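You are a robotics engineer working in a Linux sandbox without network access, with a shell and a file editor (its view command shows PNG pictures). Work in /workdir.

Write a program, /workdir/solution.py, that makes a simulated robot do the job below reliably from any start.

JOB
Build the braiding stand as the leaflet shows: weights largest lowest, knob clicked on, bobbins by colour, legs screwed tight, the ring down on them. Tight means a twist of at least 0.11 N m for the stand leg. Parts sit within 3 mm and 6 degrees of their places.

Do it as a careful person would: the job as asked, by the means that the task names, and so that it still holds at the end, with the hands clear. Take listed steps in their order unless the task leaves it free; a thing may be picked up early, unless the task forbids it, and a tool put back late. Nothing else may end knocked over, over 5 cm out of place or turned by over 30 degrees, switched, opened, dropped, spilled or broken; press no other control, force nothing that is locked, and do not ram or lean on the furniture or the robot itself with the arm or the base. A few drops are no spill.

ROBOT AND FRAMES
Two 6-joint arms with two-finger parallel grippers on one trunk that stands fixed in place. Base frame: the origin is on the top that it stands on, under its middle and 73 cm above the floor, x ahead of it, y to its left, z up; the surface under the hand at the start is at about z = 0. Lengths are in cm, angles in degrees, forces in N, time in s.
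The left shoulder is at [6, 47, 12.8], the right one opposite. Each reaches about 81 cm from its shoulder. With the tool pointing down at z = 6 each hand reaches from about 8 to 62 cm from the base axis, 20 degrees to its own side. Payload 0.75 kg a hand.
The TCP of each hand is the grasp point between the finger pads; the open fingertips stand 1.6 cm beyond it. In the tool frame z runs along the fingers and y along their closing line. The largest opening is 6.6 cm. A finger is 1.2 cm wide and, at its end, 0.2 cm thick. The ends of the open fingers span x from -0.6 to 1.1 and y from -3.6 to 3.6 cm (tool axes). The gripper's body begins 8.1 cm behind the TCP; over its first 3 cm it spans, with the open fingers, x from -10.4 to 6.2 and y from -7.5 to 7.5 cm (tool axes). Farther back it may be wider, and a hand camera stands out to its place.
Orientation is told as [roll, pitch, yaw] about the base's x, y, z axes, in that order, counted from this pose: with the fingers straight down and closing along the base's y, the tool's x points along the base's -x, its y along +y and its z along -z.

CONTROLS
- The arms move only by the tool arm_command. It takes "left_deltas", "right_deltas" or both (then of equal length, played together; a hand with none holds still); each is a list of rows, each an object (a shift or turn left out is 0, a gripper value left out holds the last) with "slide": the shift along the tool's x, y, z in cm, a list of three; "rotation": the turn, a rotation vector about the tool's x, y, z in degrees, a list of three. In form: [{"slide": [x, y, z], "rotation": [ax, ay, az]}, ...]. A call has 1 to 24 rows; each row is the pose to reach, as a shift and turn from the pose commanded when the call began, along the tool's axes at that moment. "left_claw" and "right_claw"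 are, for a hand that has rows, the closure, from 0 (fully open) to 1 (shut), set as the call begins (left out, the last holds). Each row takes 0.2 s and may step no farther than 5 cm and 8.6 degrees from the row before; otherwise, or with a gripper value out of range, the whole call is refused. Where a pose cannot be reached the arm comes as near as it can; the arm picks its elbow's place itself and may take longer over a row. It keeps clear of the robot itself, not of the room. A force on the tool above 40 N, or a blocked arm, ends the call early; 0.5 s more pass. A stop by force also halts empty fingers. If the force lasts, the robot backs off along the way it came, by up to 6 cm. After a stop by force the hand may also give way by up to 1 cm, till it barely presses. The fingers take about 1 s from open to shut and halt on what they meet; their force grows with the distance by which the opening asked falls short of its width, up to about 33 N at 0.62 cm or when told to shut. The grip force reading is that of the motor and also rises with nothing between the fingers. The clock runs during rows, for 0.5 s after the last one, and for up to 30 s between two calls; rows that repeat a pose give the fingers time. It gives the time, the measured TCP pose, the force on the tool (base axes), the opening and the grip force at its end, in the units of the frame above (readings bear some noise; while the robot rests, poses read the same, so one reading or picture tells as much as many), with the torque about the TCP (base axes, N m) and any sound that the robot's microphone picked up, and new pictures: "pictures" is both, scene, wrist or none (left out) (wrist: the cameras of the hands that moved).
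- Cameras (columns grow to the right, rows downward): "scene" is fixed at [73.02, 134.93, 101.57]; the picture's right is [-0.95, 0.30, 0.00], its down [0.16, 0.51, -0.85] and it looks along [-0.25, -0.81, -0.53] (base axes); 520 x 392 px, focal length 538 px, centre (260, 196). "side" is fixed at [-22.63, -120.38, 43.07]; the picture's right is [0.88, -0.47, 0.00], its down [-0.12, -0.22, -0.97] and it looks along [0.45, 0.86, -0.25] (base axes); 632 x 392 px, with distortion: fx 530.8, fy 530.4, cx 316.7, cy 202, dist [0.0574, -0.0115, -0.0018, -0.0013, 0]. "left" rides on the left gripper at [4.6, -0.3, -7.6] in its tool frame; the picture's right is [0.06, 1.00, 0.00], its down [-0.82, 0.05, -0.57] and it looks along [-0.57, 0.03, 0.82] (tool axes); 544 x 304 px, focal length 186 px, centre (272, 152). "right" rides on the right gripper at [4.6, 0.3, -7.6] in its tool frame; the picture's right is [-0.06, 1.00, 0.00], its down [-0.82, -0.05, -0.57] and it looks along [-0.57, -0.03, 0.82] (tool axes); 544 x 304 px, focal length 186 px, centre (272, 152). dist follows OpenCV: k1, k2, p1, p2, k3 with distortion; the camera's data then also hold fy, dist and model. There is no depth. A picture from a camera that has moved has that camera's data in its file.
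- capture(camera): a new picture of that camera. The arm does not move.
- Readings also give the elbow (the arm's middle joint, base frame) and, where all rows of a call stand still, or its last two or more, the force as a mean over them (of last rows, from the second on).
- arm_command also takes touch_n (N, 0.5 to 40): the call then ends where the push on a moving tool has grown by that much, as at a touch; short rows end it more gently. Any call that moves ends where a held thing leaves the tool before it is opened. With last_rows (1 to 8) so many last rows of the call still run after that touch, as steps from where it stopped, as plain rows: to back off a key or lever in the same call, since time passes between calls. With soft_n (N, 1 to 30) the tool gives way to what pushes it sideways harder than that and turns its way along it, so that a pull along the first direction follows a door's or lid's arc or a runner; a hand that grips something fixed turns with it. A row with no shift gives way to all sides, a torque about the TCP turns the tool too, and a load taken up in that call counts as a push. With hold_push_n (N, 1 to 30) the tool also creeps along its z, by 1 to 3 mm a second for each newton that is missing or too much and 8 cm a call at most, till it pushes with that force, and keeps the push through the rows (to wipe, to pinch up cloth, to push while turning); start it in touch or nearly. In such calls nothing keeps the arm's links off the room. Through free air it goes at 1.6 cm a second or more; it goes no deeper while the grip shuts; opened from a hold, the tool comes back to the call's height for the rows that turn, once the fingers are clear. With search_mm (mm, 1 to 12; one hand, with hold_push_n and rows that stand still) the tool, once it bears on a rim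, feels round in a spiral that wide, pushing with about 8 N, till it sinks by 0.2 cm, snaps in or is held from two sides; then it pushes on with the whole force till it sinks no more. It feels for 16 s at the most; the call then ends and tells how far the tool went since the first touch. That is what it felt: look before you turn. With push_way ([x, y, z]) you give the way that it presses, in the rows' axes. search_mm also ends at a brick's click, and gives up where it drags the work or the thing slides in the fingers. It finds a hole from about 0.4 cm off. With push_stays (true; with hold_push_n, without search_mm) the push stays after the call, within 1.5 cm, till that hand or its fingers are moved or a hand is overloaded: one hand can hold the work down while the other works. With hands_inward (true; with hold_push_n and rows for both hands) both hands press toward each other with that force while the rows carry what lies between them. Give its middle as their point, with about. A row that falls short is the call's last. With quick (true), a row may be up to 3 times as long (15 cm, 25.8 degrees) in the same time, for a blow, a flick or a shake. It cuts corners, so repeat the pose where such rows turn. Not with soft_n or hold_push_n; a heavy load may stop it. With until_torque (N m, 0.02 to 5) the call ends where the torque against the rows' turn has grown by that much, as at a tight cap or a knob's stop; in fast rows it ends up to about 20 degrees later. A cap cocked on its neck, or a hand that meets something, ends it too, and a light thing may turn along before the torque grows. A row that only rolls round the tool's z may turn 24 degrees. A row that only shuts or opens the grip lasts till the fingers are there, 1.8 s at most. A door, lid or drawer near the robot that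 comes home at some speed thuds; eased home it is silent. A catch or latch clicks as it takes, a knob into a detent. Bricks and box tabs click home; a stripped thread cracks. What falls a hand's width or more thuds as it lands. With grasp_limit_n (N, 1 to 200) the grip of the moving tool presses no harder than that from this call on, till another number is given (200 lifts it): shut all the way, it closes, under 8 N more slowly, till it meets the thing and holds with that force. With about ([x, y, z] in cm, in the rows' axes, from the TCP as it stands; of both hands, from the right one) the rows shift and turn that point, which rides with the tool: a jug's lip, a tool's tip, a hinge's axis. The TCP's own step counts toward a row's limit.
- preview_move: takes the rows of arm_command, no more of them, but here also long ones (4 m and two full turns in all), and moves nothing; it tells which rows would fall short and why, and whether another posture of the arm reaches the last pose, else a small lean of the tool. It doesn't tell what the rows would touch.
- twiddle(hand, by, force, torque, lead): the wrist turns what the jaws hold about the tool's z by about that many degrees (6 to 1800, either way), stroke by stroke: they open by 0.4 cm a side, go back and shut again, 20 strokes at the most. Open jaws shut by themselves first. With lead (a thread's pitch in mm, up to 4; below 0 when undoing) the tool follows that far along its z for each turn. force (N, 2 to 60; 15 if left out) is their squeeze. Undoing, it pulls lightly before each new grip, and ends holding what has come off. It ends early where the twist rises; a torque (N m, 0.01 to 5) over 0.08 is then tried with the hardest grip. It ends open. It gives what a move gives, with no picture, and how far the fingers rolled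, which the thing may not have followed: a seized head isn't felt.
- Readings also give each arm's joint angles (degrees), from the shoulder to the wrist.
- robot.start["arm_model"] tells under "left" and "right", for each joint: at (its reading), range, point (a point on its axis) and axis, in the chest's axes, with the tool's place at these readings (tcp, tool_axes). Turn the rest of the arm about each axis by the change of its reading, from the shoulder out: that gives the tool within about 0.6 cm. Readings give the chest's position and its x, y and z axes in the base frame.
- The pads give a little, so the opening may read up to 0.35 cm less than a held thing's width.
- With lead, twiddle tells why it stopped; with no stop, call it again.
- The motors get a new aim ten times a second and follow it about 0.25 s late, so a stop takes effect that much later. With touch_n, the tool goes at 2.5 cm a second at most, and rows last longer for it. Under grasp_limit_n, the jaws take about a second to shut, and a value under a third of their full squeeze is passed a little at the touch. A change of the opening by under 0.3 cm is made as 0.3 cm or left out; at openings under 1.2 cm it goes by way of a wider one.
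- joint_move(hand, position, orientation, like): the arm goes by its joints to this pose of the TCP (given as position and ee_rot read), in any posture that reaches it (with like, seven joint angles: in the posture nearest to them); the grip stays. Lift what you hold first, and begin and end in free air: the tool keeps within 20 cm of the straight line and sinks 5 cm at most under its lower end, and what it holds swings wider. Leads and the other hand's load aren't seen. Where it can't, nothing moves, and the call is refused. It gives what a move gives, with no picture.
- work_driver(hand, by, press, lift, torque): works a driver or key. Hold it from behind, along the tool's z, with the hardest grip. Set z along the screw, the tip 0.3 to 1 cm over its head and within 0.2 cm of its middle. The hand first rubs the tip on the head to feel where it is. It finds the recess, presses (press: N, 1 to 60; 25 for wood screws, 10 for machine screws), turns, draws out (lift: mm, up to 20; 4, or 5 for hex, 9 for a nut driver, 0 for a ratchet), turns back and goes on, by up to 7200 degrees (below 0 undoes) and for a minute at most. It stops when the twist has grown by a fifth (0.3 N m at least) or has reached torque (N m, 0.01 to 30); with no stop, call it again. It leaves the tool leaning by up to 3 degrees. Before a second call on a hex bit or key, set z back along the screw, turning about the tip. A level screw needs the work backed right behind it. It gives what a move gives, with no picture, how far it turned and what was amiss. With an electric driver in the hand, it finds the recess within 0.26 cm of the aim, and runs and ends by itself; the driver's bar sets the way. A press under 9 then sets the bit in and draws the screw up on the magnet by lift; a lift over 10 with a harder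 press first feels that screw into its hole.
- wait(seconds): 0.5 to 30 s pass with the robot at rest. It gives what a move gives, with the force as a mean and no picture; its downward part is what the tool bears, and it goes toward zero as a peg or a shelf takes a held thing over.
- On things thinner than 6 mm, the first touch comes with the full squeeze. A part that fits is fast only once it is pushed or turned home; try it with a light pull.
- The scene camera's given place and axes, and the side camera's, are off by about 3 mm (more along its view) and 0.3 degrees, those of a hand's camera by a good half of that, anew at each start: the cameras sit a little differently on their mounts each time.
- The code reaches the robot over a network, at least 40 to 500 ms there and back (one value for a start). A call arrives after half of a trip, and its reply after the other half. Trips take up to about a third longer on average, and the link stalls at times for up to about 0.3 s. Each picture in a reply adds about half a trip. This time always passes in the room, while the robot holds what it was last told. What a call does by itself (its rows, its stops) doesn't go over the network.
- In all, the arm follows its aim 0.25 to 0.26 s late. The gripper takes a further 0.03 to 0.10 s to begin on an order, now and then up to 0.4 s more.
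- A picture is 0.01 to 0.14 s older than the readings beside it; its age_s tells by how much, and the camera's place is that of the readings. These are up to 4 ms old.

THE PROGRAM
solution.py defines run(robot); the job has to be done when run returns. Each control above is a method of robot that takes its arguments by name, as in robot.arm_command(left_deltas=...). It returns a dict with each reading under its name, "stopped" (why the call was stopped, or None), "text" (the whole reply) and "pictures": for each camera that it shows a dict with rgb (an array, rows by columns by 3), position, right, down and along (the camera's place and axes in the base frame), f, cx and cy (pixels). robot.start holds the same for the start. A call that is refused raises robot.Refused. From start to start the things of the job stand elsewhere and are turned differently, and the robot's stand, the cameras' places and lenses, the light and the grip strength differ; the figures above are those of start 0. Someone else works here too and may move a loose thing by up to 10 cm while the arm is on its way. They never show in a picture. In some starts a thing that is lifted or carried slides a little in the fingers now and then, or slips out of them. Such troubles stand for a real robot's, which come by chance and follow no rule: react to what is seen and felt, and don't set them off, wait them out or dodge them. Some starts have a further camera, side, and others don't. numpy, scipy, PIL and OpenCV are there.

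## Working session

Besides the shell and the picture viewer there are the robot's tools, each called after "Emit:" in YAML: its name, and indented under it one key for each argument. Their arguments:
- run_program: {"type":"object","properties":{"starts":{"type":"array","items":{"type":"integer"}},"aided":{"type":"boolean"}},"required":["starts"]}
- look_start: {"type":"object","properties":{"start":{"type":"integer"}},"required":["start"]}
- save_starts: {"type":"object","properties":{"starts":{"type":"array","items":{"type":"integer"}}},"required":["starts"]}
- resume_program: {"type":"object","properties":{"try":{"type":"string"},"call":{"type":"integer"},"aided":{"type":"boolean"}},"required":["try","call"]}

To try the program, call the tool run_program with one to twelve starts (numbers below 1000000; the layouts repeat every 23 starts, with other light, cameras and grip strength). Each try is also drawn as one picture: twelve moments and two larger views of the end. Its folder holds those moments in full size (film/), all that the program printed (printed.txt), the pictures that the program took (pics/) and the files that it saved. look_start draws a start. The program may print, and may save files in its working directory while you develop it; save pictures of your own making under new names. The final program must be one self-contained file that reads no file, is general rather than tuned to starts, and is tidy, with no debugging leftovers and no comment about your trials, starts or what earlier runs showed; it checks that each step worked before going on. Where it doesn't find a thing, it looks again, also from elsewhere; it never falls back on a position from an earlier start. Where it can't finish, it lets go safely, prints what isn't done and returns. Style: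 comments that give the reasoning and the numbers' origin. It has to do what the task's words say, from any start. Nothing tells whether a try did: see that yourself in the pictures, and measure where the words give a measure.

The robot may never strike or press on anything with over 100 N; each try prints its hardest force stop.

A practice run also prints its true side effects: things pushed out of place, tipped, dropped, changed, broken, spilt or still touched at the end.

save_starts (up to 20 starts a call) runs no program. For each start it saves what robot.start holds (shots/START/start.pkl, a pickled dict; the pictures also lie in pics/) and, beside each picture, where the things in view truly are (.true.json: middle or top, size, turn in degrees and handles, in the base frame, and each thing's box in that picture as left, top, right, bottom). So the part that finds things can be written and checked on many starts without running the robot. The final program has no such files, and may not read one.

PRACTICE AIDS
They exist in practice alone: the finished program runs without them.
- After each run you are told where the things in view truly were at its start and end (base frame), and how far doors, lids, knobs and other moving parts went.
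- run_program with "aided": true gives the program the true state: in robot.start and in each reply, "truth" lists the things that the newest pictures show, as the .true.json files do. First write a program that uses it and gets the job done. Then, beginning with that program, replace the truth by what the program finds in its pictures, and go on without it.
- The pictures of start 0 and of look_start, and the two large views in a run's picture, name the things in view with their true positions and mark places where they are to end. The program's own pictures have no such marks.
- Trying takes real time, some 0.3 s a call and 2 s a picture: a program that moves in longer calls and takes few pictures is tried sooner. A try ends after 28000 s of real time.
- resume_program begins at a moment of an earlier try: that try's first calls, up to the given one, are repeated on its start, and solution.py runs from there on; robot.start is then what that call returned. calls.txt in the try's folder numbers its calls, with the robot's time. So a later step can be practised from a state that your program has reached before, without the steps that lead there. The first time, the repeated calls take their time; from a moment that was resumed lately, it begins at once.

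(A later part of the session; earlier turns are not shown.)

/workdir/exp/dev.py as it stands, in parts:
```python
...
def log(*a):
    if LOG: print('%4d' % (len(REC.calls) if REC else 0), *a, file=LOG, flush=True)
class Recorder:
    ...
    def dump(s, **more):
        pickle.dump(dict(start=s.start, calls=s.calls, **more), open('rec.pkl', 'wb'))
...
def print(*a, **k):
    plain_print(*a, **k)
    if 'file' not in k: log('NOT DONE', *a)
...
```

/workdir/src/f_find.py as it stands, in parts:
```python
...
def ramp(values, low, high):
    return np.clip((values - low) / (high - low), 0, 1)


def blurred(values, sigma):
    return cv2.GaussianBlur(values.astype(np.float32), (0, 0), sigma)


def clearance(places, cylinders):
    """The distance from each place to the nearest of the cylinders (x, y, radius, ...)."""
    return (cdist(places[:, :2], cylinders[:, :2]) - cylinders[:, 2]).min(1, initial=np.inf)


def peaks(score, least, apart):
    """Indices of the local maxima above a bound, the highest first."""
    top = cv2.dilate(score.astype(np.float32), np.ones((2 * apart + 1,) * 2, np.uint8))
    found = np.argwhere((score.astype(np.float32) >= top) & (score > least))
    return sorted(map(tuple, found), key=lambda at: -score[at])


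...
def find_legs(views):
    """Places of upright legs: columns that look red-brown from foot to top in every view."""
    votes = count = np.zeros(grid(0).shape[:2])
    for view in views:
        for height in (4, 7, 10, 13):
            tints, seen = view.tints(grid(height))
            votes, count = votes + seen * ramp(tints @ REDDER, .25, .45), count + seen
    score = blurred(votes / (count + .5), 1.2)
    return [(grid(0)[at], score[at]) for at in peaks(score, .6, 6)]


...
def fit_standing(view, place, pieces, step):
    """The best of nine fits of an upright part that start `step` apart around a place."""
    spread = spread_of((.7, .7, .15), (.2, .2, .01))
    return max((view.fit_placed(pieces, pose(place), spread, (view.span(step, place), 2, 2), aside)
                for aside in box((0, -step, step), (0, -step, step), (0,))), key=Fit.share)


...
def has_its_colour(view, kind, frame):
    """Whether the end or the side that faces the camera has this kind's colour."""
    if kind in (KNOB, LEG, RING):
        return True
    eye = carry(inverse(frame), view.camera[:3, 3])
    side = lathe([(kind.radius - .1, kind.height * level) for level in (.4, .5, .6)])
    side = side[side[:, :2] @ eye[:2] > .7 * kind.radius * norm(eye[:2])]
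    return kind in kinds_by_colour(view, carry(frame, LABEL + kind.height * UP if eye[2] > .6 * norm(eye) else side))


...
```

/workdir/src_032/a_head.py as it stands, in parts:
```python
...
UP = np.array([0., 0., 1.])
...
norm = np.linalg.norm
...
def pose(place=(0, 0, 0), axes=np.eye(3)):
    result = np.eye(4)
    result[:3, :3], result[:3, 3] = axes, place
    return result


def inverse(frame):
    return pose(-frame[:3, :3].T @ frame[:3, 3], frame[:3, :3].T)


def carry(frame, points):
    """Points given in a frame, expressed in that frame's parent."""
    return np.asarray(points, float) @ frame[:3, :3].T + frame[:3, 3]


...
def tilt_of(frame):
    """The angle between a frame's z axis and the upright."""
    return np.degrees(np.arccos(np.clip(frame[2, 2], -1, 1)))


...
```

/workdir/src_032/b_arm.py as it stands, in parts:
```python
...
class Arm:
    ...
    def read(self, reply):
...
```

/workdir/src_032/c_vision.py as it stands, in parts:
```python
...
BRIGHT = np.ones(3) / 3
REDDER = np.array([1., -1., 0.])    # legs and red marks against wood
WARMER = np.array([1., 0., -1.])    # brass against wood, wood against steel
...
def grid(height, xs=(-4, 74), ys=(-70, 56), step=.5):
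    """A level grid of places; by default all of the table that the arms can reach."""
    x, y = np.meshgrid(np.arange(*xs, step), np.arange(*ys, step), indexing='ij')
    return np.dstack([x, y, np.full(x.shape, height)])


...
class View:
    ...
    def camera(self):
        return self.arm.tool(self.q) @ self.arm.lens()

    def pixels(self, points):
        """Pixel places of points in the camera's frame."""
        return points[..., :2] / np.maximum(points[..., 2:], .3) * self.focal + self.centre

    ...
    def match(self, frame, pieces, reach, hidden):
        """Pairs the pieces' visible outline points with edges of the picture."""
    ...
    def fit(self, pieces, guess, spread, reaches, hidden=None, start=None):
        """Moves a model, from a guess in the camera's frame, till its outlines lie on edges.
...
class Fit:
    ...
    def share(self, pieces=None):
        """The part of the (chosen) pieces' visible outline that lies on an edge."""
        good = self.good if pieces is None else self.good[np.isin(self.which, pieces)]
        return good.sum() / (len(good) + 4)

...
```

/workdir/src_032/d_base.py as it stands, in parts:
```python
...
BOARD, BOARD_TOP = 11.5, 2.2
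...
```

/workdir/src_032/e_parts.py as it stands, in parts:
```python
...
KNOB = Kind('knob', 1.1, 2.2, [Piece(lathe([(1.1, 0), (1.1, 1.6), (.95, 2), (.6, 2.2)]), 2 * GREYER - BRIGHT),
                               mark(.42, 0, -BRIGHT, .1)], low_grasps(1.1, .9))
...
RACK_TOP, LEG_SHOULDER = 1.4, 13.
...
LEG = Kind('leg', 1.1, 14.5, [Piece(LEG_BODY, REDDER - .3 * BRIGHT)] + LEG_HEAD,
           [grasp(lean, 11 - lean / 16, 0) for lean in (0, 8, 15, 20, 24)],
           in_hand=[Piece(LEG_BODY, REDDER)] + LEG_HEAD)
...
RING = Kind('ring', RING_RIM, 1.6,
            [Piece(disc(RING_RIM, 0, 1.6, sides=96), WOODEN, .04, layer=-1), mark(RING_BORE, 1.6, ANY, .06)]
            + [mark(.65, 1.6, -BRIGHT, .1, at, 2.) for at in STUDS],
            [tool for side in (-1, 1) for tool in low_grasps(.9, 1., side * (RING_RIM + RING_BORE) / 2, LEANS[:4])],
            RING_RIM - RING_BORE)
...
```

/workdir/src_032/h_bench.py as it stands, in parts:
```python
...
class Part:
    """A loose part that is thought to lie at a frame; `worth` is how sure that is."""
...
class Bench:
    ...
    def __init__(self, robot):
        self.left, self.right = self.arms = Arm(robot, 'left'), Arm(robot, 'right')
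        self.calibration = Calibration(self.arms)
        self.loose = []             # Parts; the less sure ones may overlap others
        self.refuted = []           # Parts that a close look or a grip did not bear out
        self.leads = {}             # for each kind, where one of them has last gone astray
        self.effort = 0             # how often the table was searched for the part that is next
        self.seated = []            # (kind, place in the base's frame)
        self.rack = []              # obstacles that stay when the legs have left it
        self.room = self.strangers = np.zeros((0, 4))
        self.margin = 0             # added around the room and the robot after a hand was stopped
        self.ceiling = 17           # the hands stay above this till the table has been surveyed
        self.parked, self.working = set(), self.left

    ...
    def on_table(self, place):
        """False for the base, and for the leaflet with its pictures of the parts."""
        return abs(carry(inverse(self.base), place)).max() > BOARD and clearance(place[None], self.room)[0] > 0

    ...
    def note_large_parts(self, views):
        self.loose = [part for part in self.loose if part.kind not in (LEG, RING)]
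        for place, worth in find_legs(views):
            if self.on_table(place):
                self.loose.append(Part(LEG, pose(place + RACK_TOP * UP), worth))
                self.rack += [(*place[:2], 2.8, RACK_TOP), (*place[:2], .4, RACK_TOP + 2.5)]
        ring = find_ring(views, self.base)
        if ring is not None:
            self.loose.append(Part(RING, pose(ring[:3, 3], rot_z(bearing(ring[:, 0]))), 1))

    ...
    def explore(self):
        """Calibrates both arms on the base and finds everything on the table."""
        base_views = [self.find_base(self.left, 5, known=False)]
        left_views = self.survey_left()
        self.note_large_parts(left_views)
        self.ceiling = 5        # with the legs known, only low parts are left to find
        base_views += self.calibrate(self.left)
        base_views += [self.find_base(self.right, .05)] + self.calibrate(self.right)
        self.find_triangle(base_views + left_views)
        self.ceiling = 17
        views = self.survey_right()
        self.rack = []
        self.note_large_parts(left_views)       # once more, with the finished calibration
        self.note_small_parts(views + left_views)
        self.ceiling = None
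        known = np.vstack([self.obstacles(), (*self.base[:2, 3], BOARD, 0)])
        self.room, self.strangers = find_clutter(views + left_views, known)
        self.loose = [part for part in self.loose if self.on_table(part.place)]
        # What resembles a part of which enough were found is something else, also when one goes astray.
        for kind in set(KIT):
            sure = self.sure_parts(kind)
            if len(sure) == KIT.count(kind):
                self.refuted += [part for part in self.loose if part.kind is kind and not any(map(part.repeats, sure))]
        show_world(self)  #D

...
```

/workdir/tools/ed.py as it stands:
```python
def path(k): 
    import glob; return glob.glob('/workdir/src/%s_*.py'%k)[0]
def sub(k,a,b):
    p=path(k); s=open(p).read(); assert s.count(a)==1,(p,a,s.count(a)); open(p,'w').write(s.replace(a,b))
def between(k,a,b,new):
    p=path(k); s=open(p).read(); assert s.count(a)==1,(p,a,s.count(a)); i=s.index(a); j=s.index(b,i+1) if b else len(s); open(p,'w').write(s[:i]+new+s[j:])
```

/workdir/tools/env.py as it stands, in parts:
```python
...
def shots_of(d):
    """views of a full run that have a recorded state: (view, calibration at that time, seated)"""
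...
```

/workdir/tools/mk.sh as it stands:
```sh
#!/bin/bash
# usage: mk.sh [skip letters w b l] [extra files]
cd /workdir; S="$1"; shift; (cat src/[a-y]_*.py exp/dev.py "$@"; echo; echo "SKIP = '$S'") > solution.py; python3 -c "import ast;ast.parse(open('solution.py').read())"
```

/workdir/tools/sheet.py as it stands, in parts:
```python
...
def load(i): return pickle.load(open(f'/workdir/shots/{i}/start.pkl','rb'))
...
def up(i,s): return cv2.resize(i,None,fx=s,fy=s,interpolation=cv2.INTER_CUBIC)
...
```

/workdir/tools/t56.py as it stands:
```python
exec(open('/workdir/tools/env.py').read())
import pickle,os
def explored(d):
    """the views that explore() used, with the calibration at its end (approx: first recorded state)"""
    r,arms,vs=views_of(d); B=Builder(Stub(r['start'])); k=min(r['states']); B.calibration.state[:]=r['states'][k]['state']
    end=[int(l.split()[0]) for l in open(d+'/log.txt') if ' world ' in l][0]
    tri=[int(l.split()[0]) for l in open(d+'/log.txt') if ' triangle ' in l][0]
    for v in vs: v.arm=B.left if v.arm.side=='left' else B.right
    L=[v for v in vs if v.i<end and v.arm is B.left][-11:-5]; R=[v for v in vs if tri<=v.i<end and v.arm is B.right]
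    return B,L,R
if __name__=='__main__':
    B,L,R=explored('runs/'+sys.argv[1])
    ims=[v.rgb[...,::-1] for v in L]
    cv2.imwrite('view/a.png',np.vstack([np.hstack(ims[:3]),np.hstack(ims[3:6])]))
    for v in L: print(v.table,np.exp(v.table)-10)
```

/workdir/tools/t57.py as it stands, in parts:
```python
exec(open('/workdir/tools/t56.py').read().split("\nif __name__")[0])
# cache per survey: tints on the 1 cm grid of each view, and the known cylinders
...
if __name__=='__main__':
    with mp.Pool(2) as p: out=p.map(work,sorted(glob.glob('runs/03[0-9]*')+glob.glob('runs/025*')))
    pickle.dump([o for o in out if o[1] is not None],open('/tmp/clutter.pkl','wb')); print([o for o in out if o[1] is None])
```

```bash
cd /workdir && cat > /tmp/e.py <<'E'
exec(open('/workdir/tools/ed.py').read())
sub('f','''    """Places of upright legs: columns that look red-brown from foot to top in every view."""''','''    """Places of upright legs: columns that look red-brown from foot to top in every near view."""''')
sub('f','''            tints, seen = view.tints(grid(height))
''','''            tints, seen = view.tints(grid(height))
            seen &= norm(grid(0) - view.camera[:3, 3], axis=2) < 65
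''')
sub('f','''    if kind in (KNOB, LEG, RING):
        return True
''','''    if kind is LEG and tilt_of(frame) > 20:
        tints, seen = view.tints(carry(frame, np.outer(np.arange(1, LEG_SHOULDER, .5), UP))[None])
        return (tints[seen] @ REDDER > .25).sum() > .75 * seen.sum()
    if kind in (KNOB, LEG, RING):
        return True
''')
sub('h','''        for place, worth in find_legs(views):
            if self.on_table(place):
                self.loose.append(Part(LEG, pose(place + RACK_TOP * UP), worth))
                self.rack += [(*place[:2], 2.8, RACK_TOP), (*place[:2], .4, RACK_TOP + 2.5)]
''','''        legs = [(place, worth) for place, worth in find_legs(views) if self.on_table(place)]
        if self.ceiling:        # as long as nothing has been touched, the legs show where the rack is
            self.rack = [(*place[:2], *size) for place, _ in legs for size in ((2.8, RACK_TOP), (.4, RACK_TOP + 2.5))]
        for place, worth in legs:
            racked = clearance(place[None], np.reshape(self.rack, (-1, 4)))[0] < -1
            self.loose.append(Part(LEG, pose(place + racked * RACK_TOP * UP), worth))
''')
sub('h','''        self.rack = []
        self.note_large_parts(left_views) ''','''        self.note_large_parts(left_views) ''')
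E
python3 /tmp/e.py; tools/mk.sh ''; cat > tools/t61.py <<'E'
exec(open('/workdir/tools/t56.py').read().split("\nif __name__")[0])
import multiprocessing as mp
def work(d):
    try:
        B,L,R=explored(d); return d[5:],[(tuple(p[:2].round()),round(float(w),2)) for p,w in find_legs(L) if B.on_table(p)]
    except Exception as e: return d[5:],repr(e)
if __name__=='__main__':
    with mp.Pool(2) as p:
        for n,r in p.map(work,sorted(glob.glob('runs/03[0-9]*')+glob.glob('runs/025*'))):
            if len(r)!=4 or min(w for _,w in r)<.78: print(n,[(int(a),int(b),w) for (a,b),w in r])
E
python3 tools/t61.py
```

```text
025_start47 [(18, 20, 0.81), (18, 25, 0.81), (20, 36, 0.74), (20, 30, 0.74)]
025_start48 [(16, 16, 0.85), (18, 21, 0.84), (24, 30, 0.79), (21, 26, 0.75)]
025_start50 [(14, 18, 0.87), (14, 12, 0.83), (13, 23, 0.82), (12, 28, 0.77)]
025_start52 [(26, 22, 0.82), (24, 27, 0.8), (23, 32, 0.73), (22, 38, 0.71)]
025_start53 [(16, 18, 0.82), (18, 23, 0.81), (24, 32, 0.75), (21, 28, 0.71)]
025_start54 [(22, 23, 0.81), (28, 32, 0.77), (18, 19, 0.76), (25, 28, 0.76)]
025_start57 [(25, 20, 0.8), (24, 26, 0.78), (20, 36, 0.73), (22, 30, 0.69)]
025_start58 [(24, 20, 0.82), (24, 26, 0.81), (26, 36, 0.78), (25, 32, 0.76)]
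025_start59 [(14, 22, 0.87), (15, 17, 0.85), (11, 33, 0.8), (12, 27, 0.77)]
025_start61 [(12, 19, 0.88), (12, 14, 0.87), (12, 24, 0.79), (13, 30, 0.74)]
025_start66 [(17, 18, 0.83), (15, 22, 0.81), (11, 32, 0.71), (13, 28, 0.66)]
030_start69 [(16, 22, 0.82), (14, 16, 0.81), (19, 32, 0.7), (18, 27, 0.68)]
030_start70 [(18, 20, 0.84), (18, 24, 0.82), (20, 36, 0.78), (20, 30, 0.74)]
030_start71 [(19, 20, 0.83), (16, 16, 0.8), (24, 30, 0.74), (21, 26, 0.72)]
030_start72 [(18, 20, 0.81), (20, 24, 0.8), (22, 30, 0.75), (24, 34, 0.73)]
030_start73 [(14, 18, 0.86), (14, 12, 0.83), (12, 23, 0.77), (12, 28, 0.64)]
030_start74 [(22, 42, 0.81), (20, 26, 0.79), (21, 31, 0.78), (22, 36, 0.76)]
030_start75 [(24, 27, 0.76), (26, 22, 0.74), (22, 32, 0.69), (21, 38, 0.68)]
030_start76 [(16, 18, 0.82), (18, 23, 0.82), (24, 32, 0.71), (20, 28, 0.67)]
030_start77 [(18, 19, 0.83), (22, 24, 0.83), (28, 32, 0.72), (25, 28, 0.69)]
030_start78 [(16, 37, 0.82), (14, 26, 0.79), (16, 32, 0.77), (13, 22, 0.76)]
030_start79 [(16, 17, 0.84), (14, 22, 0.81), (10, 33, 0.7), (12, 27, 0.66)]
031_start81 [(24, 20, 0.83), (24, 26, 0.81), (26, 36, 0.76), (25, 32, 0.75)]
031_start82 [(15, 17, 0.87), (14, 22, 0.85), (12, 28, 0.74), (11, 33, 0.69)]
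031_start83 [(23, 26, 0.78), (22, 32, 0.76), (22, 43, 0.75), (22, 38, 0.74)]
031_start84 [(12, 19, 0.86), (12, 14, 0.86), (12, 24, 0.75), (13, 30, 0.68)]
031_start85 [(22, 27, 0.82), (21, 22, 0.8), (24, 38, 0.77), (23, 32, 0.76)]
031_start88 [(19, 18, 0.83), (20, 24, 0.83), (22, 29, 0.74), (24, 34, 0.73)]
031_start89 [(17, 18, 0.84), (15, 22, 0.83), (12, 33, 0.73), (13, 28, 0.72)]
031_start91 [(20, 22, 0.85), (20, 16, 0.85), (18, 27, 0.76), (18, 32, 0.76)]
031_start97 [(22, 42, 0.8), (21, 31, 0.75), (20, 26, 0.74), (21, 36, 0.73)]
032_start101 [(14, 26, 0.82), (12, 21, 0.8), (16, 37, 0.8), (16, 32, 0.74)]
032_start102 [(14, 22, 0.83), (16, 18, 0.83), (10, 33, 0.71), (12, 28, 0.71)]
032_start103 [(24, 20, 0.81), (23, 26, 0.8), (20, 36, 0.73), (22, 31, 0.72)]
032_start105 [(14, 22, 0.83), (15, 17, 0.79), (12, 28, 0.75), (11, 33, 0.75)]
032_start107 [(12, 19, 0.88), (12, 14, 0.87), (13, 24, 0.78), (13, 30, 0.76)]
032_start108 [(21, 22, 0.8), (22, 27, 0.79), (24, 38, 0.76), (22, 32, 0.73)]
032_start109 [(26, 40, 0.74), (26, 30, 0.71), (26, 36, 0.69), (26, 24, 0.68)]
032_start110 [(18, 23, 0.83), (18, 18, 0.83), (16, 34, 0.77), (17, 28, 0.74)]
032_start111 [(20, 24, 0.79), (19, 18, 0.78), (24, 34, 0.73), (22, 28, 0.73)]
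033_start0 [(15, 16, 0.84), (16, 22, 0.84), (20, 32, 0.76), (18, 26, 0.75)]
033_start1 [(18, 20, 0.81), (18, 25, 0.79), (20, 36, 0.71), (20, 30, 0.71)]
033_start2 [(16, 16, 0.84), (18, 21, 0.82), (24, 30, 0.74), (21, 26, 0.73)]
033_start3 [(20, 24, 0.79), (18, 20, 0.78), (22, 30, 0.72), (24, 34, 0.71)]
033_start5 [(21, 42, 0.84), (21, 31, 0.78), (20, 26, 0.78), (21, 36, 0.75)]
033_start8 [(22, 24, 0.84), (18, 19, 0.81), (24, 28, 0.81), (28, 32, 0.77)]
```

```bash
cd /workdir && cat > tools/t62.py <<'E'
exec(open('/workdir/tools/t56.py').read().split("\nif __name__")[0])
for d in ('030_start73','032_start109','033_start9','025_start66'):
    B,L,R=explored('runs/'+d)
    print([l[:150] for l in open('runs/'+d+'/log.txt') if ' world ' in l][0])
    legs=find_legs(L); print([(p[:2],round(float(w),2)) for p,w in legs]); print([np.array([norm(p-v.camera[:3,3]) for v in L]).round() for p,w in legs[:4]])
    print([v.camera[:3,3].round() for v in L])
E
python3 tools/t62.py
```

```text
  64 world [('leg', [13.5, 17.5, 1.4], 0.86), ('leg', [14.5, 12.5, 1.4], 0.83), ('leg', [12.5, 23.0, 1.4], 0.77), ('leg', [11.5, 28.5, 1.4], 0.65), ('
[(array([13.5, 17.5]), 0.86), (array([14.5, 12.5]), 0.83), (array([12.5, 23. ]), 0.77), (array([11.5, 28.5]), 0.64)]
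[array([48., 44., 43., 44., 49., 43.]), array([49., 45., 45., 46., 52., 45.]), array([48., 43., 42., 43., 47., 43.]), array([48., 43., 42., 42., 45., 42.])]
[array([35., 28., 41.]), array([21., 28., 42.]), array([ 7., 28., 42.]), array([15., 32., 41.]), array([22., 43., 42.]), array([22., 28., 41.])]
  64 world [('leg', [26.5, 40.5, 1.4], 0.74), ('leg', [26.0, 30.0, 1.4], 0.71), ('leg', [26.5, 35.5, 1.4], 0.69), ('leg', [26.0, 24.5, 1.4], 0.68), ('
[(array([26.5, 40.5]), 0.74), (array([26., 30.]), 0.71), (array([26.5, 35.5]), 0.69), (array([26. , 24.5]), 0.68)]
[array([44., 44., 47., 44., 42., 43.]), array([43., 42., 46., 43., 44., 41.]), array([43., 43., 46., 43., 43., 42.]), array([43., 42., 46., 43., 46., 42.])]
[array([36., 28., 41.]), array([21., 28., 42.]), array([ 7., 28., 41.]), array([16., 32., 41.]), array([22., 42., 42.]), array([22., 28., 41.])]
  64 world [('leg', [13.0, 21.5, 1.4], 0.87), ('leg', [14.0, 26.5, 1.4], 0.87), ('leg', [15.5, 32.0, 1.4], 0.87), ('leg', [16.5, 37.0, 1.4], 0.87), ('
[(array([14. , 26.5]), 0.87), (array([13. , 21.5]), 0.87), (array([15.5, 32. ]), 0.87), (array([16.5, 37. ]), 0.87)]
[array([47., 42., 42., 42., 46., 42.]), array([48., 43., 43., 43., 48., 43.]), array([46., 42., 43., 41., 44., 42.]), array([47., 43., 44., 42., 43., 43.])]
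[array([36., 28., 41.]), array([21., 28., 42.]), array([ 7., 28., 42.]), array([16., 32., 41.]), array([22., 43., 42.]), array([22., 28., 41.])]
  64 world [('leg', [17.0, 17.5, 1.4], 0.83), ('leg', [15.0, 22.5, 1.4], 0.8), ('leg', [11.0, 32.5, 1.4], 0.72), ('leg', [13.0, 27.5, 1.4], 0.66), ('r
[(array([17. , 17.5]), 0.83), (array([15. , 22.5]), 0.81), (array([11. , 32.5]), 0.71), (array([13. , 27.5]), 0.66)]
[array([47., 43., 44., 44., 49., 43.]), array([47., 43., 43., 42., 47., 42.]), array([48., 43., 42., 41., 44., 43.]), array([47., 43., 42., 42., 45., 42.])]
[array([36., 28., 41.]), array([21., 28., 42.]), array([ 7., 28., 42.]), array([16., 32., 41.]), array([22., 43., 42.]), array([22., 28., 41.])]
```

```bash
cd /workdir && cat > tools/t63.py <<'E'
exec(open('/workdir/tools/t56.py').read().split("\nif __name__")[0])
import multiprocessing as mp
def work(d):
    try:
        B,L,R=explored(d); legs=[p for p,w in find_legs(L)][:4]
        G=lambda h:grid(h,(-4,60),(0,56))
        T=[[ (lambda t,s:((t@REDDER).astype(np.float16),s))(*v.tints(G(h))) for h in (2,4,7,10,13)] for v in L]
        return d[5:],legs,T,[v.camera[:3,3] for v in L],B.base
    except Exception as e: return None
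if __name__=='__main__':
    with mp.Pool(2) as p: out=[o for o in p.map(work,sorted(glob.glob('runs/03[0-9]*')+glob.glob('runs/025*'))) if o]
    pickle.dump(out,open('/tmp/legs.pkl','wb'))
    ims=[]
    for d in ('030_start73','032_start109'):
        B,L,R=explored('runs/'+d); legs=find_legs(L); c=np.mean([p for p,w in legs[:4]],0)+(0,0,8); row=[]
        for v in L:
            u=v.pixels(carry(inverse(v.camera),c)).round().astype(int); im=cv2.copyMakeBorder(v.rgb,200,200,200,200,0)
            row.append(cv2.resize(im[u[1]+130:u[1]+270,u[0]+130:u[0]+270,::-1],None,fx=2,fy=2))
        ims.append(np.hstack(row))
    cv2.imwrite('view/a.png',np.vstack(ims))
E
python3 tools/t63.py
```

```text
(no output)
```

View /workdir/view/a.png

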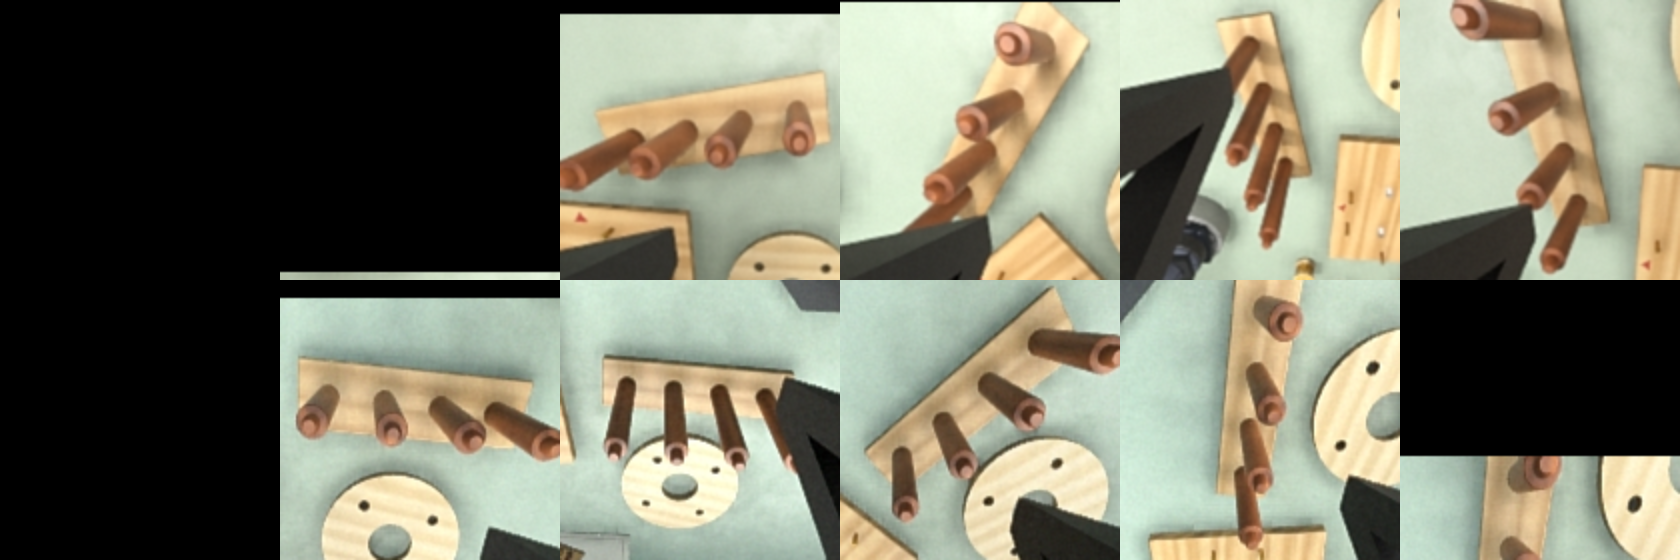

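```bash
cd /workdir && sed -i 's/((t@REDDER).astype(np.float16),s)/(t.astype(np.float16),s)/; s/^    ims=\[\]/    sys.exit()/' tools/t63.py && python3 tools/t63.py && cat > tools/t64.py <<'E'
exec(open('/workdir/tools/env.py').read())
import pickle
out=pickle.load(open('/tmp/legs.pkl','rb')); G=grid(0,(-4,60),(0,56))
def run(c,lo,hi,sig=1.2,hs=(1,2,3,4)):
    tr=[];fa=[]
    for name,legs,T,eyes,base in out:
        votes=count=0
        for tv,eye in zip(T,eyes):
            for k in hs:
                t,s=tv[k]; s=s&(norm(G-eye,axis=2)<65); votes=votes+s*ramp(t.astype(np.float32)@c,lo,hi); count=count+s
        sc=blurred(votes/(count+.5),sig); pk=[(G[a],sc[a]) for a in peaks(sc,.1,6)]
        tr.append((min(max([w for p,w in pk if norm(p-l)<1.2],default=0) for l in legs),name))
        fa.append((max([w for p,w in pk if min(norm(p-l) for l in legs)>1.2 and abs(carry(inverse(base),p)).max()>BOARD and p[0]<48],default=0),name))
    print(c,lo,hi,sig,hs,'true',[('%.2f'%w,n[9:]) for w,n in sorted(tr)[:3]],'med %.2f'%np.median([w for w,n in tr]),'false',[('%.2f'%w,n[9:]) for w,n in sorted(fa)[-3:]])
run(REDDER,.25,.45); run(REDDER,.2,.35); run(REDDER,.25,.35); run(REDDER,.25,.45,.8)
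for b in (.2,.4):
    run(REDDER-b*BRIGHT,.25,.4); run(REDDER-b*BRIGHT,.2,.35); run(REDDER-b*BRIGHT,.25,.4,.8)
run(REDDER-.3*WARMER,.12,.25); run(REDDER-.3*WARMER,.15,.25,.8);run(REDDER-.3*WARMER-.15*BRIGHT,.12,.25,.8)
E
python3 tools/t64.py
```

```text
[ 1. -1.  0.] 0.25 0.45 1.2 (1, 2, 3, 4) true [('0.64', '73'), ('0.66', '79'), ('0.66', '66')] med 0.74 false [('0.15', '5'), ('0.16', '85'), ('0.17', '86')]
[ 1. -1.  0.] 0.2 0.35 1.2 (1, 2, 3, 4) true [('0.83', '82'), ('0.85', '79'), ('0.85', '102')] med 0.88 false [('0.42', '100'), ('0.46', '74'), ('0.48', '110')]
[ 1. -1.  0.] 0.25 0.35 1.2 (1, 2, 3, 4) true [('0.81', '82'), ('0.82', '79'), ('0.83', '109')] med 0.86 false [('0.29', '86'), ('0.29', '73'), ('0.30', '54')]
[ 1. -1.  0.] 0.25 0.45 0.8 (1, 2, 3, 4) true [('0.73', '73'), ('0.75', '66'), ('0.75', '79')] med 0.83 false [('0.17', '85'), ('0.19', '5'), ('0.19', '86')]
[ 0.93 -1.07 -0.07] 0.25 0.4 1.2 (1, 2, 3, 4) true [('0.81', '82'), ('0.82', '50'), ('0.83', '79')] med 0.88 false [('0.70', '84'), ('0.70', '69'), ('0.73', '61')]
[ 0.93 -1.07 -0.07] 0.2 0.35 1.2 (1, 2, 3, 4) true [('0.85', '82'), ('0.87', '50'), ('0.87', '102')] med 0.91 false [('0.81', '69'), ('0.82', '61'), ('0.82', '104')]
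[ 0.93 -1.07 -0.07] 0.25 0.4 0.8 (1, 2, 3, 4) true [('0.90', '82'), ('0.91', '102'), ('0.92', '79')] med 0.95 false [('0.72', '104'), ('0.73', '69'), ('0.75', '61')]
[ 0.87 -1.13 -0.13] 0.25 0.4 1.2 (1, 2, 3, 4) true [('0.80', '50'), ('0.81', '82'), ('0.85', '79')] med 0.90 false [('0.92', '103'), ('0.92', '85'), ('0.92', '106')]
[ 0.87 -1.13 -0.13] 0.2 0.35 1.2 (1, 2, 3, 4) true [('0.85', '50'), ('0.85', '82'), ('0.88', '55')] med 0.91 false [('0.94', '47'), ('0.94', '103'), ('0.94', '0')]
[ 0.87 -1.13 -0.13] 0.25 0.4 0.8 (1, 2, 3, 4) true [('0.90', '50'), ('0.91', '82'), ('0.92', '102')] med 0.95 false [('0.93', '85'), ('0.93', '106'), ('0.93', '74')]
[ 0.7 -1.   0.3] 0.12 0.25 1.2 (1, 2, 3, 4) true [('0.66', '109'), ('0.67', '82'), ('0.67', '77')] med 0.74 false [('0.15', '97'), ('0.17', '74'), ('0.18', '5')]
[ 0.7 -1.   0.3] 0.15 0.25 0.8 (1, 2, 3, 4) true [('0.70', '109'), ('0.72', '77'), ('0.73', '78')] med 0.81 false [('0.17', '97'), ('0.19', '74'), ('0.20', '5')]
[ 0.65 -1.05  0.25] 0.12 0.25 0.8 (1, 2, 3, 4) true [('0.77', '50'), ('0.87', '82'), ('0.87', '78')] med 0.95 false [('0.89', '53'), ('0.89', '69'), ('0.89', '83')]
```

```bash
cd /workdir && sed -i 's/ramp(tints @ REDDER, .25, .45), count + seen/ramp(tints @ REDDER, .25, .35), count + seen/' src/f_find.py && cat > tools/mg.py <<'E'
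import glob,re,sys,numpy as np,collections
R=collections.defaultdict(list)
for d in sorted(g for r in sys.argv[1:] for g in glob.glob(f'/workdir/runs/{r}_start*')):
    n=d.split('start')[-1]; L=open(d+'/log.txt').read().split('\n'); first=True; pend=None
    for l in L:
        m=re.match(r'\s*\d+ board \[.*\] ([-\d.]+)',l)
        if m: R['board first' if first else 'board later'].append((float(m[1]),n)); first=False
        m=re.match(r'\s*\d+ triangle \[(.*)\]',l)
        if m: v=sorted(map(float,m[1].split())); R['triangle best'].append((v[-1],n)); R['triangle -second'].append((-v[-2],n))
        if ' world ' in l and 'w' not in R[n+d]:
            R[n+d].append('w'); W=eval(l[l.index('['):]); by=collections.defaultdict(list)
            for name,at,w in W: by[name].append(w)
            for name,ws in by.items():
                k=4 if name=='leg' else 2 if 'bobbin' in name else 1; ws=sorted(ws,reverse=True)+[0]*4; R['far '+name].append((ws[k-1],n)); R['far -next '+name].append((-ws[k],n))
        m=re.match(r'\s*\d+\s+close (.*?) ([\d.]+) (\d+) ',l)
        if m: pend=pend or {}; pend[m[1]]=max(pend.get(m[1],0),float(m[2]))
        if re.match(r'\s*\d+ INSTALL',l): kind=re.match(r'\s*\d+ INSTALL (.*?) \[',l)[1]
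        if re.match(r'\s*\d+\s+move ',l): pend=None
        if re.match(r'\s*\d+\s+grip ',l) and pend: R['close '+kind].append((pend.get(kind,0),n)); R['width '+kind].append((float(l.split()[2]),n)); pend=None
        m=re.match(r'\s*\d+\s+load ([\d.]+) ',l)
        if m: R['load '+kind].append((float(m[1]),n))
        m=re.match(r'\s*\d+\s+twist \[(.*)\]',l)
        if m: R['twist'].append((round(np.mean(list(map(float,m[1].split()))),3),n))
for k,v in sorted(R.items()):
    if v and v[0]!='w': v=sorted(v); print('%-26s n%4d med %.2f low'%(k,len(v),v[len(v)//2][0]),' '.join('%.2f(%s)'%x for x in v[:5]))
E
python3 tools/mg.py 031 032
```

```text
board first                n  24 med 0.84 low 0.55(97) 0.73(109) 0.74(86) 0.77(100) 0.80(102)
board later                n  54 med 0.78 low 0.08(108) 0.08(108) 0.09(108) 0.12(108) 0.15(108)
close blue bobbin          n  50 med 0.92 low 0.73(87) 0.84(104) 0.84(84) 0.86(108) 0.87(81)
close green bobbin         n  47 med 0.92 low 0.71(87) 0.80(104) 0.82(110) 0.83(84) 0.84(87)
close knob                 n  23 med 0.96 low 0.86(97) 0.94(111) 0.95(83) 0.96(100) 0.96(101)
close large weight         n  24 med 0.96 low 0.88(89) 0.89(84) 0.90(108) 0.91(102) 0.92(104)
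close largest weight       n  25 med 0.95 low 0.88(108) 0.88(84) 0.90(87) 0.90(91) 0.92(102)
close leg                  n  86 med 0.79 low 0.53(84) 0.54(83) 0.55(84) 0.57(104) 0.57(105)
close red bobbin           n  46 med 0.93 low 0.77(103) 0.78(90) 0.80(108) 0.81(108) 0.81(84)
close ring                 n  20 med 0.83 low 0.68(107) 0.80(82) 0.81(104) 0.81(87) 0.81(90)
close small weight         n  23 med 0.96 low 0.84(84) 0.88(104) 0.88(89) 0.89(107) 0.90(102)
close smallest weight      n  23 med 0.95 low 0.81(84) 0.91(108) 0.92(102) 0.93(87) 0.93(89)
close yellow bobbin        n  46 med 0.89 low 0.75(108) 0.77(101) 0.77(84) 0.80(104) 0.80(105)
far -next blue bobbin      n  24 med 0.00 low 0.00(100) 0.00(101) 0.00(102) 0.00(103) 0.00(104)
far -next green bobbin     n  24 med 0.00 low 0.00(100) 0.00(101) 0.00(102) 0.00(103) 0.00(104)
far -next knob             n  24 med 0.00 low -0.61(87) -0.57(107) 0.00(100) 0.00(101) 0.00(102)
far -next large weight     n  24 med 0.00 low -0.71(83) -0.57(106) 0.00(100) 0.00(101) 0.00(102)
far -next largest weight   n  24 med 0.00 low -0.69(111) -0.66(106) -0.65(101) -0.62(83) -0.60(105)
far -next leg              n  24 med 0.00 low -0.70(87) -0.69(106) 0.00(100) 0.00(101) 0.00(102)
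far -next red bobbin       n  24 med 0.00 low 0.00(100) 0.00(101) 0.00(102) 0.00(103) 0.00(104)
far -next ring             n  23 med 0.00 low 0.00(101) 0.00(102) 0.00(103) 0.00(104) 0.00(105)
far -next small weight     n  24 med -0.77 low -0.87(82) -0.85(107) -0.84(83) -0.84(91) -0.83(97)
far -next smallest weight  n  24 med 0.00 low -0.70(107) -0.69(111) -0.68(104) -0.68(82) -0.67(84)
far -next yellow bobbin    n  24 med -0.80 low -0.88(105) -0.88(107) -0.88(108) -0.88(109) -0.88(88)
far blue bobbin            n  24 med 0.86 low 0.69(87) 0.71(103) 0.71(86) 0.72(100) 0.77(108)
far green bobbin           n  24 med 0.84 low 0.71(87) 0.76(81) 0.76(89) 0.78(102) 0.79(90)
far knob                   n  24 med 0.85 low 0.83(102) 0.83(83) 0.83(91) 0.84(101) 0.84(106)
far large weight           n  24 med 0.92 low 0.84(82) 0.87(100) 0.88(85) 0.89(106) 0.89(84)
far largest weight         n  24 med 0.92 low 0.88(102) 0.90(105) 0.90(91) 0.91(103) 0.91(106)
far leg                    n  24 med 0.74 low 0.00(100) 0.67(84) 0.68(109) 0.68(82) 0.71(102)
far red bobbin             n  24 med 0.84 low 0.68(87) 0.73(101) 0.76(102) 0.77(91) 0.78(83)
far ring                   n  23 med 1.00 low 1.00(101) 1.00(102) 1.00(103) 1.00(104) 1.00(105)
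far small weight           n  24 med 0.91 low 0.85(89) 0.87(83) 0.88(105) 0.88(110) 0.88(82)
far smallest weight        n  24 med 0.89 low 0.85(102) 0.85(97) 0.86(104) 0.86(83) 0.86(84)
far yellow bobbin          n  24 med 0.88 low 0.78(87) 0.87(102) 0.88(100) 0.88(101) 0.88(103)
load blue bobbin           n 169 med 0.84 low 0.63(91) 0.70(84) 0.70(87) 0.70(97) 0.71(89)
load green bobbin          n 154 med 0.84 low 0.64(84) 0.66(97) 0.67(105) 0.68(83) 0.71(84)
load knob                  n  52 med 0.88 low 0.71(101) 0.72(84) 0.72(91) 0.73(104) 0.75(97)
load large weight          n  69 med 0.86 low 0.66(102) 0.73(108) 0.74(84) 0.77(81) 0.77(97)
load largest weight        n  72 med 0.87 low 0.77(108) 0.77(108) 0.78(84) 0.78(87) 0.79(103)
load leg                   n 280 med 0.88 low 0.54(108) 0.62(108) 0.71(108) 0.71(84) 0.72(111)
load red bobbin            n 139 med 0.83 low 0.68(91) 0.69(82) 0.69(84) 0.70(83) 0.70(83)
load ring                  n  62 med 0.72 low 0.56(106) 0.56(106) 0.56(82) 0.58(106) 0.60(105)
load small weight          n  69 med 0.85 low 0.69(89) 0.72(103) 0.75(107) 0.75(108) 0.75(90)
load smallest weight       n  69 med 0.87 low 0.71(105) 0.73(89) 0.74(88) 0.77(104) 0.79(102)
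load yellow bobbin         n 151 med 0.83 low 0.43(97) 0.53(97) 0.57(97) 0.61(97) 0.63(97)
triangle -second           n  24 med 0.00 low -0.00(101) 0.00(102) -0.00(103) 0.00(104) 0.00(107)
triangle best              n  24 med 0.31 low 0.21(97) 0.22(110) 0.25(108) 0.27(102) 0.27(103)
twist                      n  88 med 0.20 low 0.07(103) 0.14(105) 0.15(107) 0.15(97) 0.15(105)
width blue bobbin          n  50 med 2.99 low 2.78(83) 2.79(100) 2.79(84) 2.79(84) 2.79(97)
width green bobbin         n  47 med 2.95 low 2.77(84) 2.81(105) 2.81(105) 2.81(110) 2.81(110)
width knob                 n  23 med 2.08 low 2.00(103) 2.02(108) 2.04(104) 2.04(85) 2.05(81)
width large weight         n  24 med 3.94 low 0.00(86) 3.90(109) 3.91(103) 3.91(89) 3.92(104)
width largest weight       n  25 med 4.67 low 4.59(105) 4.60(87) 4.61(110) 4.61(82) 4.62(108)
width leg                  n  86 med 2.06 low 2.04(106) 2.04(91) 2.05(101) 2.05(101) 2.05(102)
width red bobbin           n  46 med 2.93 low 2.77(88) 2.78(103) 2.78(108) 2.80(106) 2.80(109)
width ring                 n  20 med 5.51 low 5.44(91) 5.45(109) 5.47(103) 5.47(110) 5.47(111)
width small weight         n  23 med 3.25 low 3.21(97) 3.22(105) 3.22(90) 3.23(104) 3.23(82)
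width smallest weight      n  23 med 2.59 low 2.51(88) 2.52(97) 2.53(100) 2.53(111) 2.53(91)
width yellow bobbin        n  46 med 2.91 low 2.79(106) 2.79(90) 2.81(101) 2.81(104) 2.81(111)
```

```bash
cd /workdir && cat > tools/t65.py <<'E'
exec(open('/workdir/tools/env.py').read())
import re,pickle,multiprocessing as mp
def work(d):
    out=[]; L=open(d+'/log.txt').read().split('\n'); want={}; last=None
    for l in L:
        m=re.match(r'\s*(\d+)\s+move .*\[(.*)\] (\d+)',l)
        if m: last=np.array(list(map(float,m[2].split())))
        m=re.match(r'\s*(\d+)\s+close leg ([\d.]+) \d+ \[(.*)\] 0$',l)
        if m: want[int(m[1])]=(last,np.array(list(map(float,m[3].split()))),float(m[2]))
    for v,C,seated in shots_of(d):
        if v.i in want:
            out.append(dict(name=d[14:]+'/%d'%v.i,rgb=v.rgb,camera=v.camera,f=v.focal,centre=v.centre,hidden=v.hidden,prior=want[v.i][0],got=want[v.i][1],share=want[v.i][2]))
    return out
if __name__=='__main__':
    with mp.Pool(2) as p: out=sum(p.map(work,sorted(glob.glob('runs/03[1-9]*'))),[])
    pickle.dump(out,open('/tmp/closeleg.pkl','wb')); print(len(out))
E
python3 tools/t65.py; cat > tools/t66.py <<'E'
exec(open('/workdir/tools/env.py').read())
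import pickle
class V(View):
    camera=None
    def __init__(s,o): s.rgb,s.focal,s.centre,s.hidden,s.camera=o['rgb'],o['f'],o['centre'],o['hidden'],o['camera']; s.log=np.log(s.rgb.astype(np.float32)+10)
out=pickle.load(open('/tmp/closeleg.pkl','rb'))
if __name__=='__main__':
    out.sort(key=lambda o:o['share']); ims=[]
    for o in out[:18]:
        v=V(o); fit=fit_standing(v,o['prior'],LEG.pieces,.6); fr=inverse(v.camera)@fit.frame
        pts,nor,tg,which,trust=v.match(fr,LEG.pieces,2,v.hidden); px=v.pixels(carry(fr,pts)); S=3
        im=up(v.rgb,S); good=(trust>0)&(abs(((tg-px)*nor).sum(1))<1.2)
        for p,g in zip(px,good): cv2.circle(im,tuple(((p+.5)*S).astype(int)),1,(0,255,0) if g else (0,0,255),-1)
        c=((px.min(0)+px.max(0))/2*S).astype(int); im=cv2.copyMakeBorder(im,300,300,300,300,0)[c[1]+150:c[1]+450,c[0]+170:c[0]+430].copy()
        cv2.putText(im,'%s %.2f'%(o['name'],fit.share()),(0,14),0,.5,(255,0,0),1); ims.append(im)
    cv2.imwrite('view/a.png',np.vstack([np.hstack(ims[k:k+6]) for k in (0,6,12)]))
E
python3 tools/t66.py
```

```text
150
```

View /workdir/view/a.png

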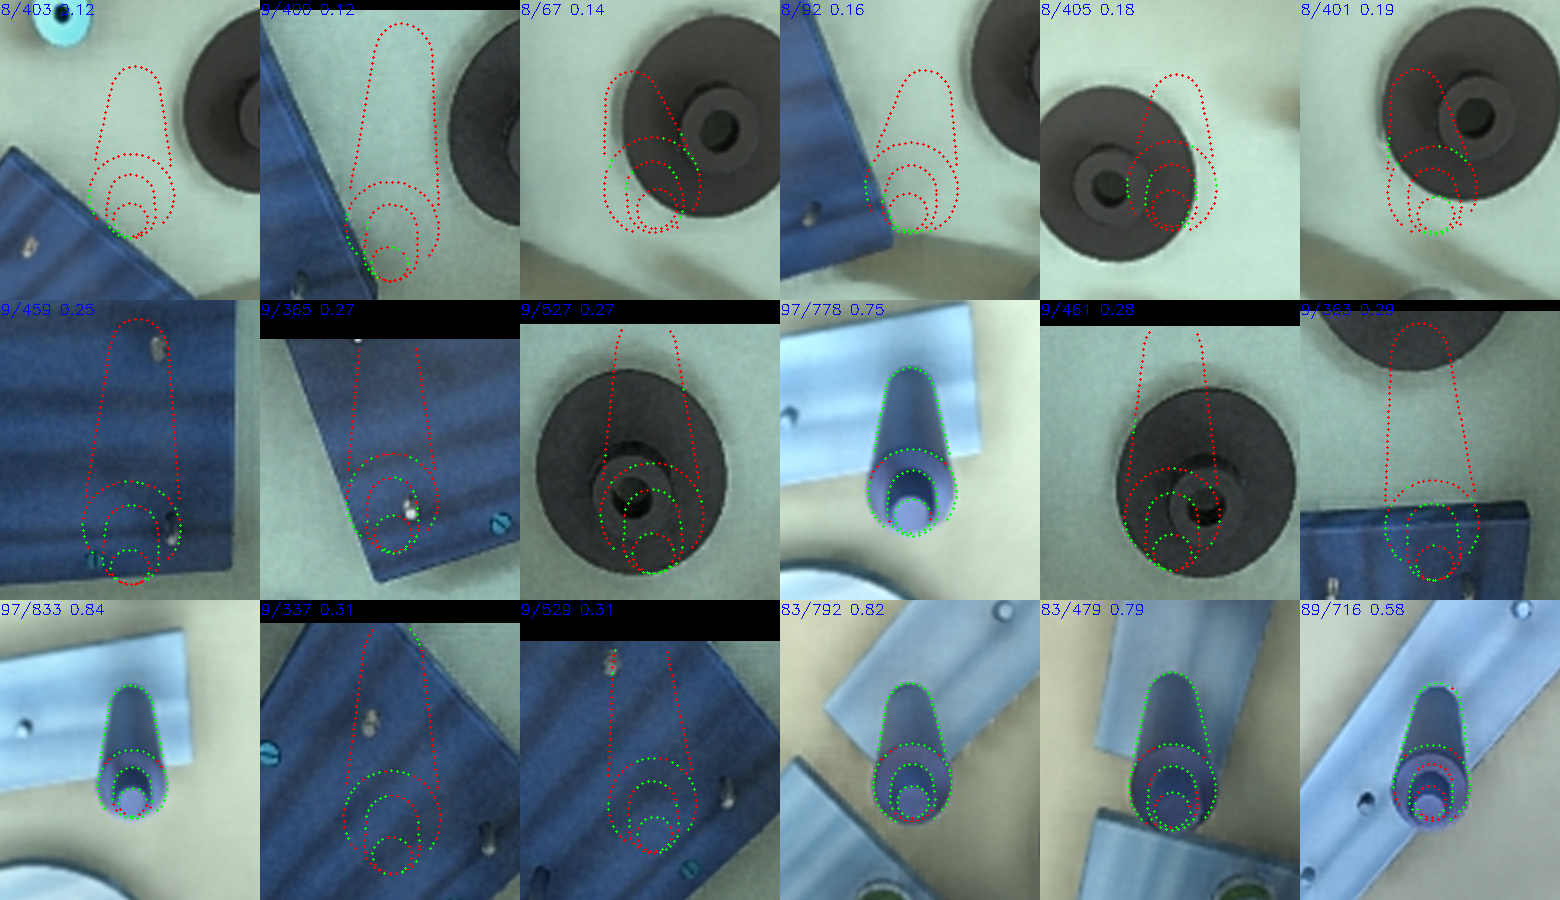

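```bash
cd /workdir && python3 tools/t61.py; python3 - <<'E'
s=open('/workdir/tools/t66.py').read()
s=s.replace("out.sort(key=lambda o:o['share'])","out=[o for o in out if o['prior'][1]>-20]; out.sort(key=lambda o:fit_standing(V(o),o['prior'],LEG.pieces,.6).share())").replace("im=up(v.rgb,S)","im=up(v.rgb,S)[...,::-1].copy()")
open('/workdir/tools/t66.py','w').write(s)
E
python3 tools/t66.py; cat tools/sheet.py | head -30
```

```text
025_start50 [(14, 18, 0.9), (13, 23, 0.89), (12, 28, 0.86), (14, 12, 0.85), (72, 16, 0.6)]
import pickle, numpy as np, cv2, sys
def load(i): return pickle.load(open(f'/workdir/shots/{i}/start.pkl','rb'))
def grid(ims,nc):
    h=max(i.shape[0] for i in ims); w=max(i.shape[1] for i in ims)
    nr=(len(ims)+nc-1)//nc
    o=np.zeros((nr*h,nc*w,3),np.uint8)
    for k,i in enumerate(ims):
        o[(k//nc)*h:(k//nc)*h+i.shape[0],(k%nc)*w:(k%nc)*w+i.shape[1]]=i
    return o
def save(p,rgb): cv2.imwrite(p,rgb[...,::-1])
import glob
def last(k=1): return sorted(glob.glob('/workdir/runs/*'),key=lambda s:int(s.split('/')[-1].split('_')[0]))[-k]
def log(d=None): return pickle.load(open((d or last())+'/log.pkl','rb'))
def pic(r): return list(r['pictures'].values())[0]
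def up(i,s): return cv2.resize(i,None,fx=s,fy=s,interpolation=cv2.INTER_CUBIC)
def plot(series,w=500,h=260,title=''):
    o=np.full((h,w,3),255,np.uint8); X=np.concatenate([s[0] for s in series]); Y=np.concatenate([s[1] for s in series])
    x0,x1,y0,y1=X.min(),X.max()+1e-9,Y.min(),Y.max()+1e-9
    f=lambda x,y:np.c_[40+(np.asarray(x)-x0)/(x1-x0)*(w-50),h-20-(np.asarray(y)-y0)/(y1-y0)*(h-40)].astype(np.int32)
    for y in np.linspace(y0,y1,5):
        p=f([x0,x1],[y,y]); cv2.line(o,tuple(p[0]),tuple(p[1]),(220,220,220)); cv2.putText(o,'%.2f'%y,(0,p[0][1]+4),0,.35,(0,0,0))
    for s,c in zip(series,[(255,0,0),(0,0,255),(0,150,0),(0,0,0),(200,0,200),(200,150,0)]*5):
        p=f(*s[:2])
        if len(s)<3: cv2.polylines(o,[p],False,c,1,cv2.LINE_AA)
        for q in p: cv2.circle(o,tuple(q),2,c,-1)
    cv2.putText(o,'%s  x %.2f..%.2f'%(title,x0,x1),(50,h-4),0,.45,(0,0,0)); return o
def shots(pats,d=None,nc=3,crop=None,sc=1):
    d=d or last(); fs=[f for f in sorted(glob.glob(d+'/s[0-9]*.jpg')) if any(p in f.split('/')[-1] for p in pats)]; ims=[]
    for f in fs:
        o=cv2.imread(f)[...,::-1]
```

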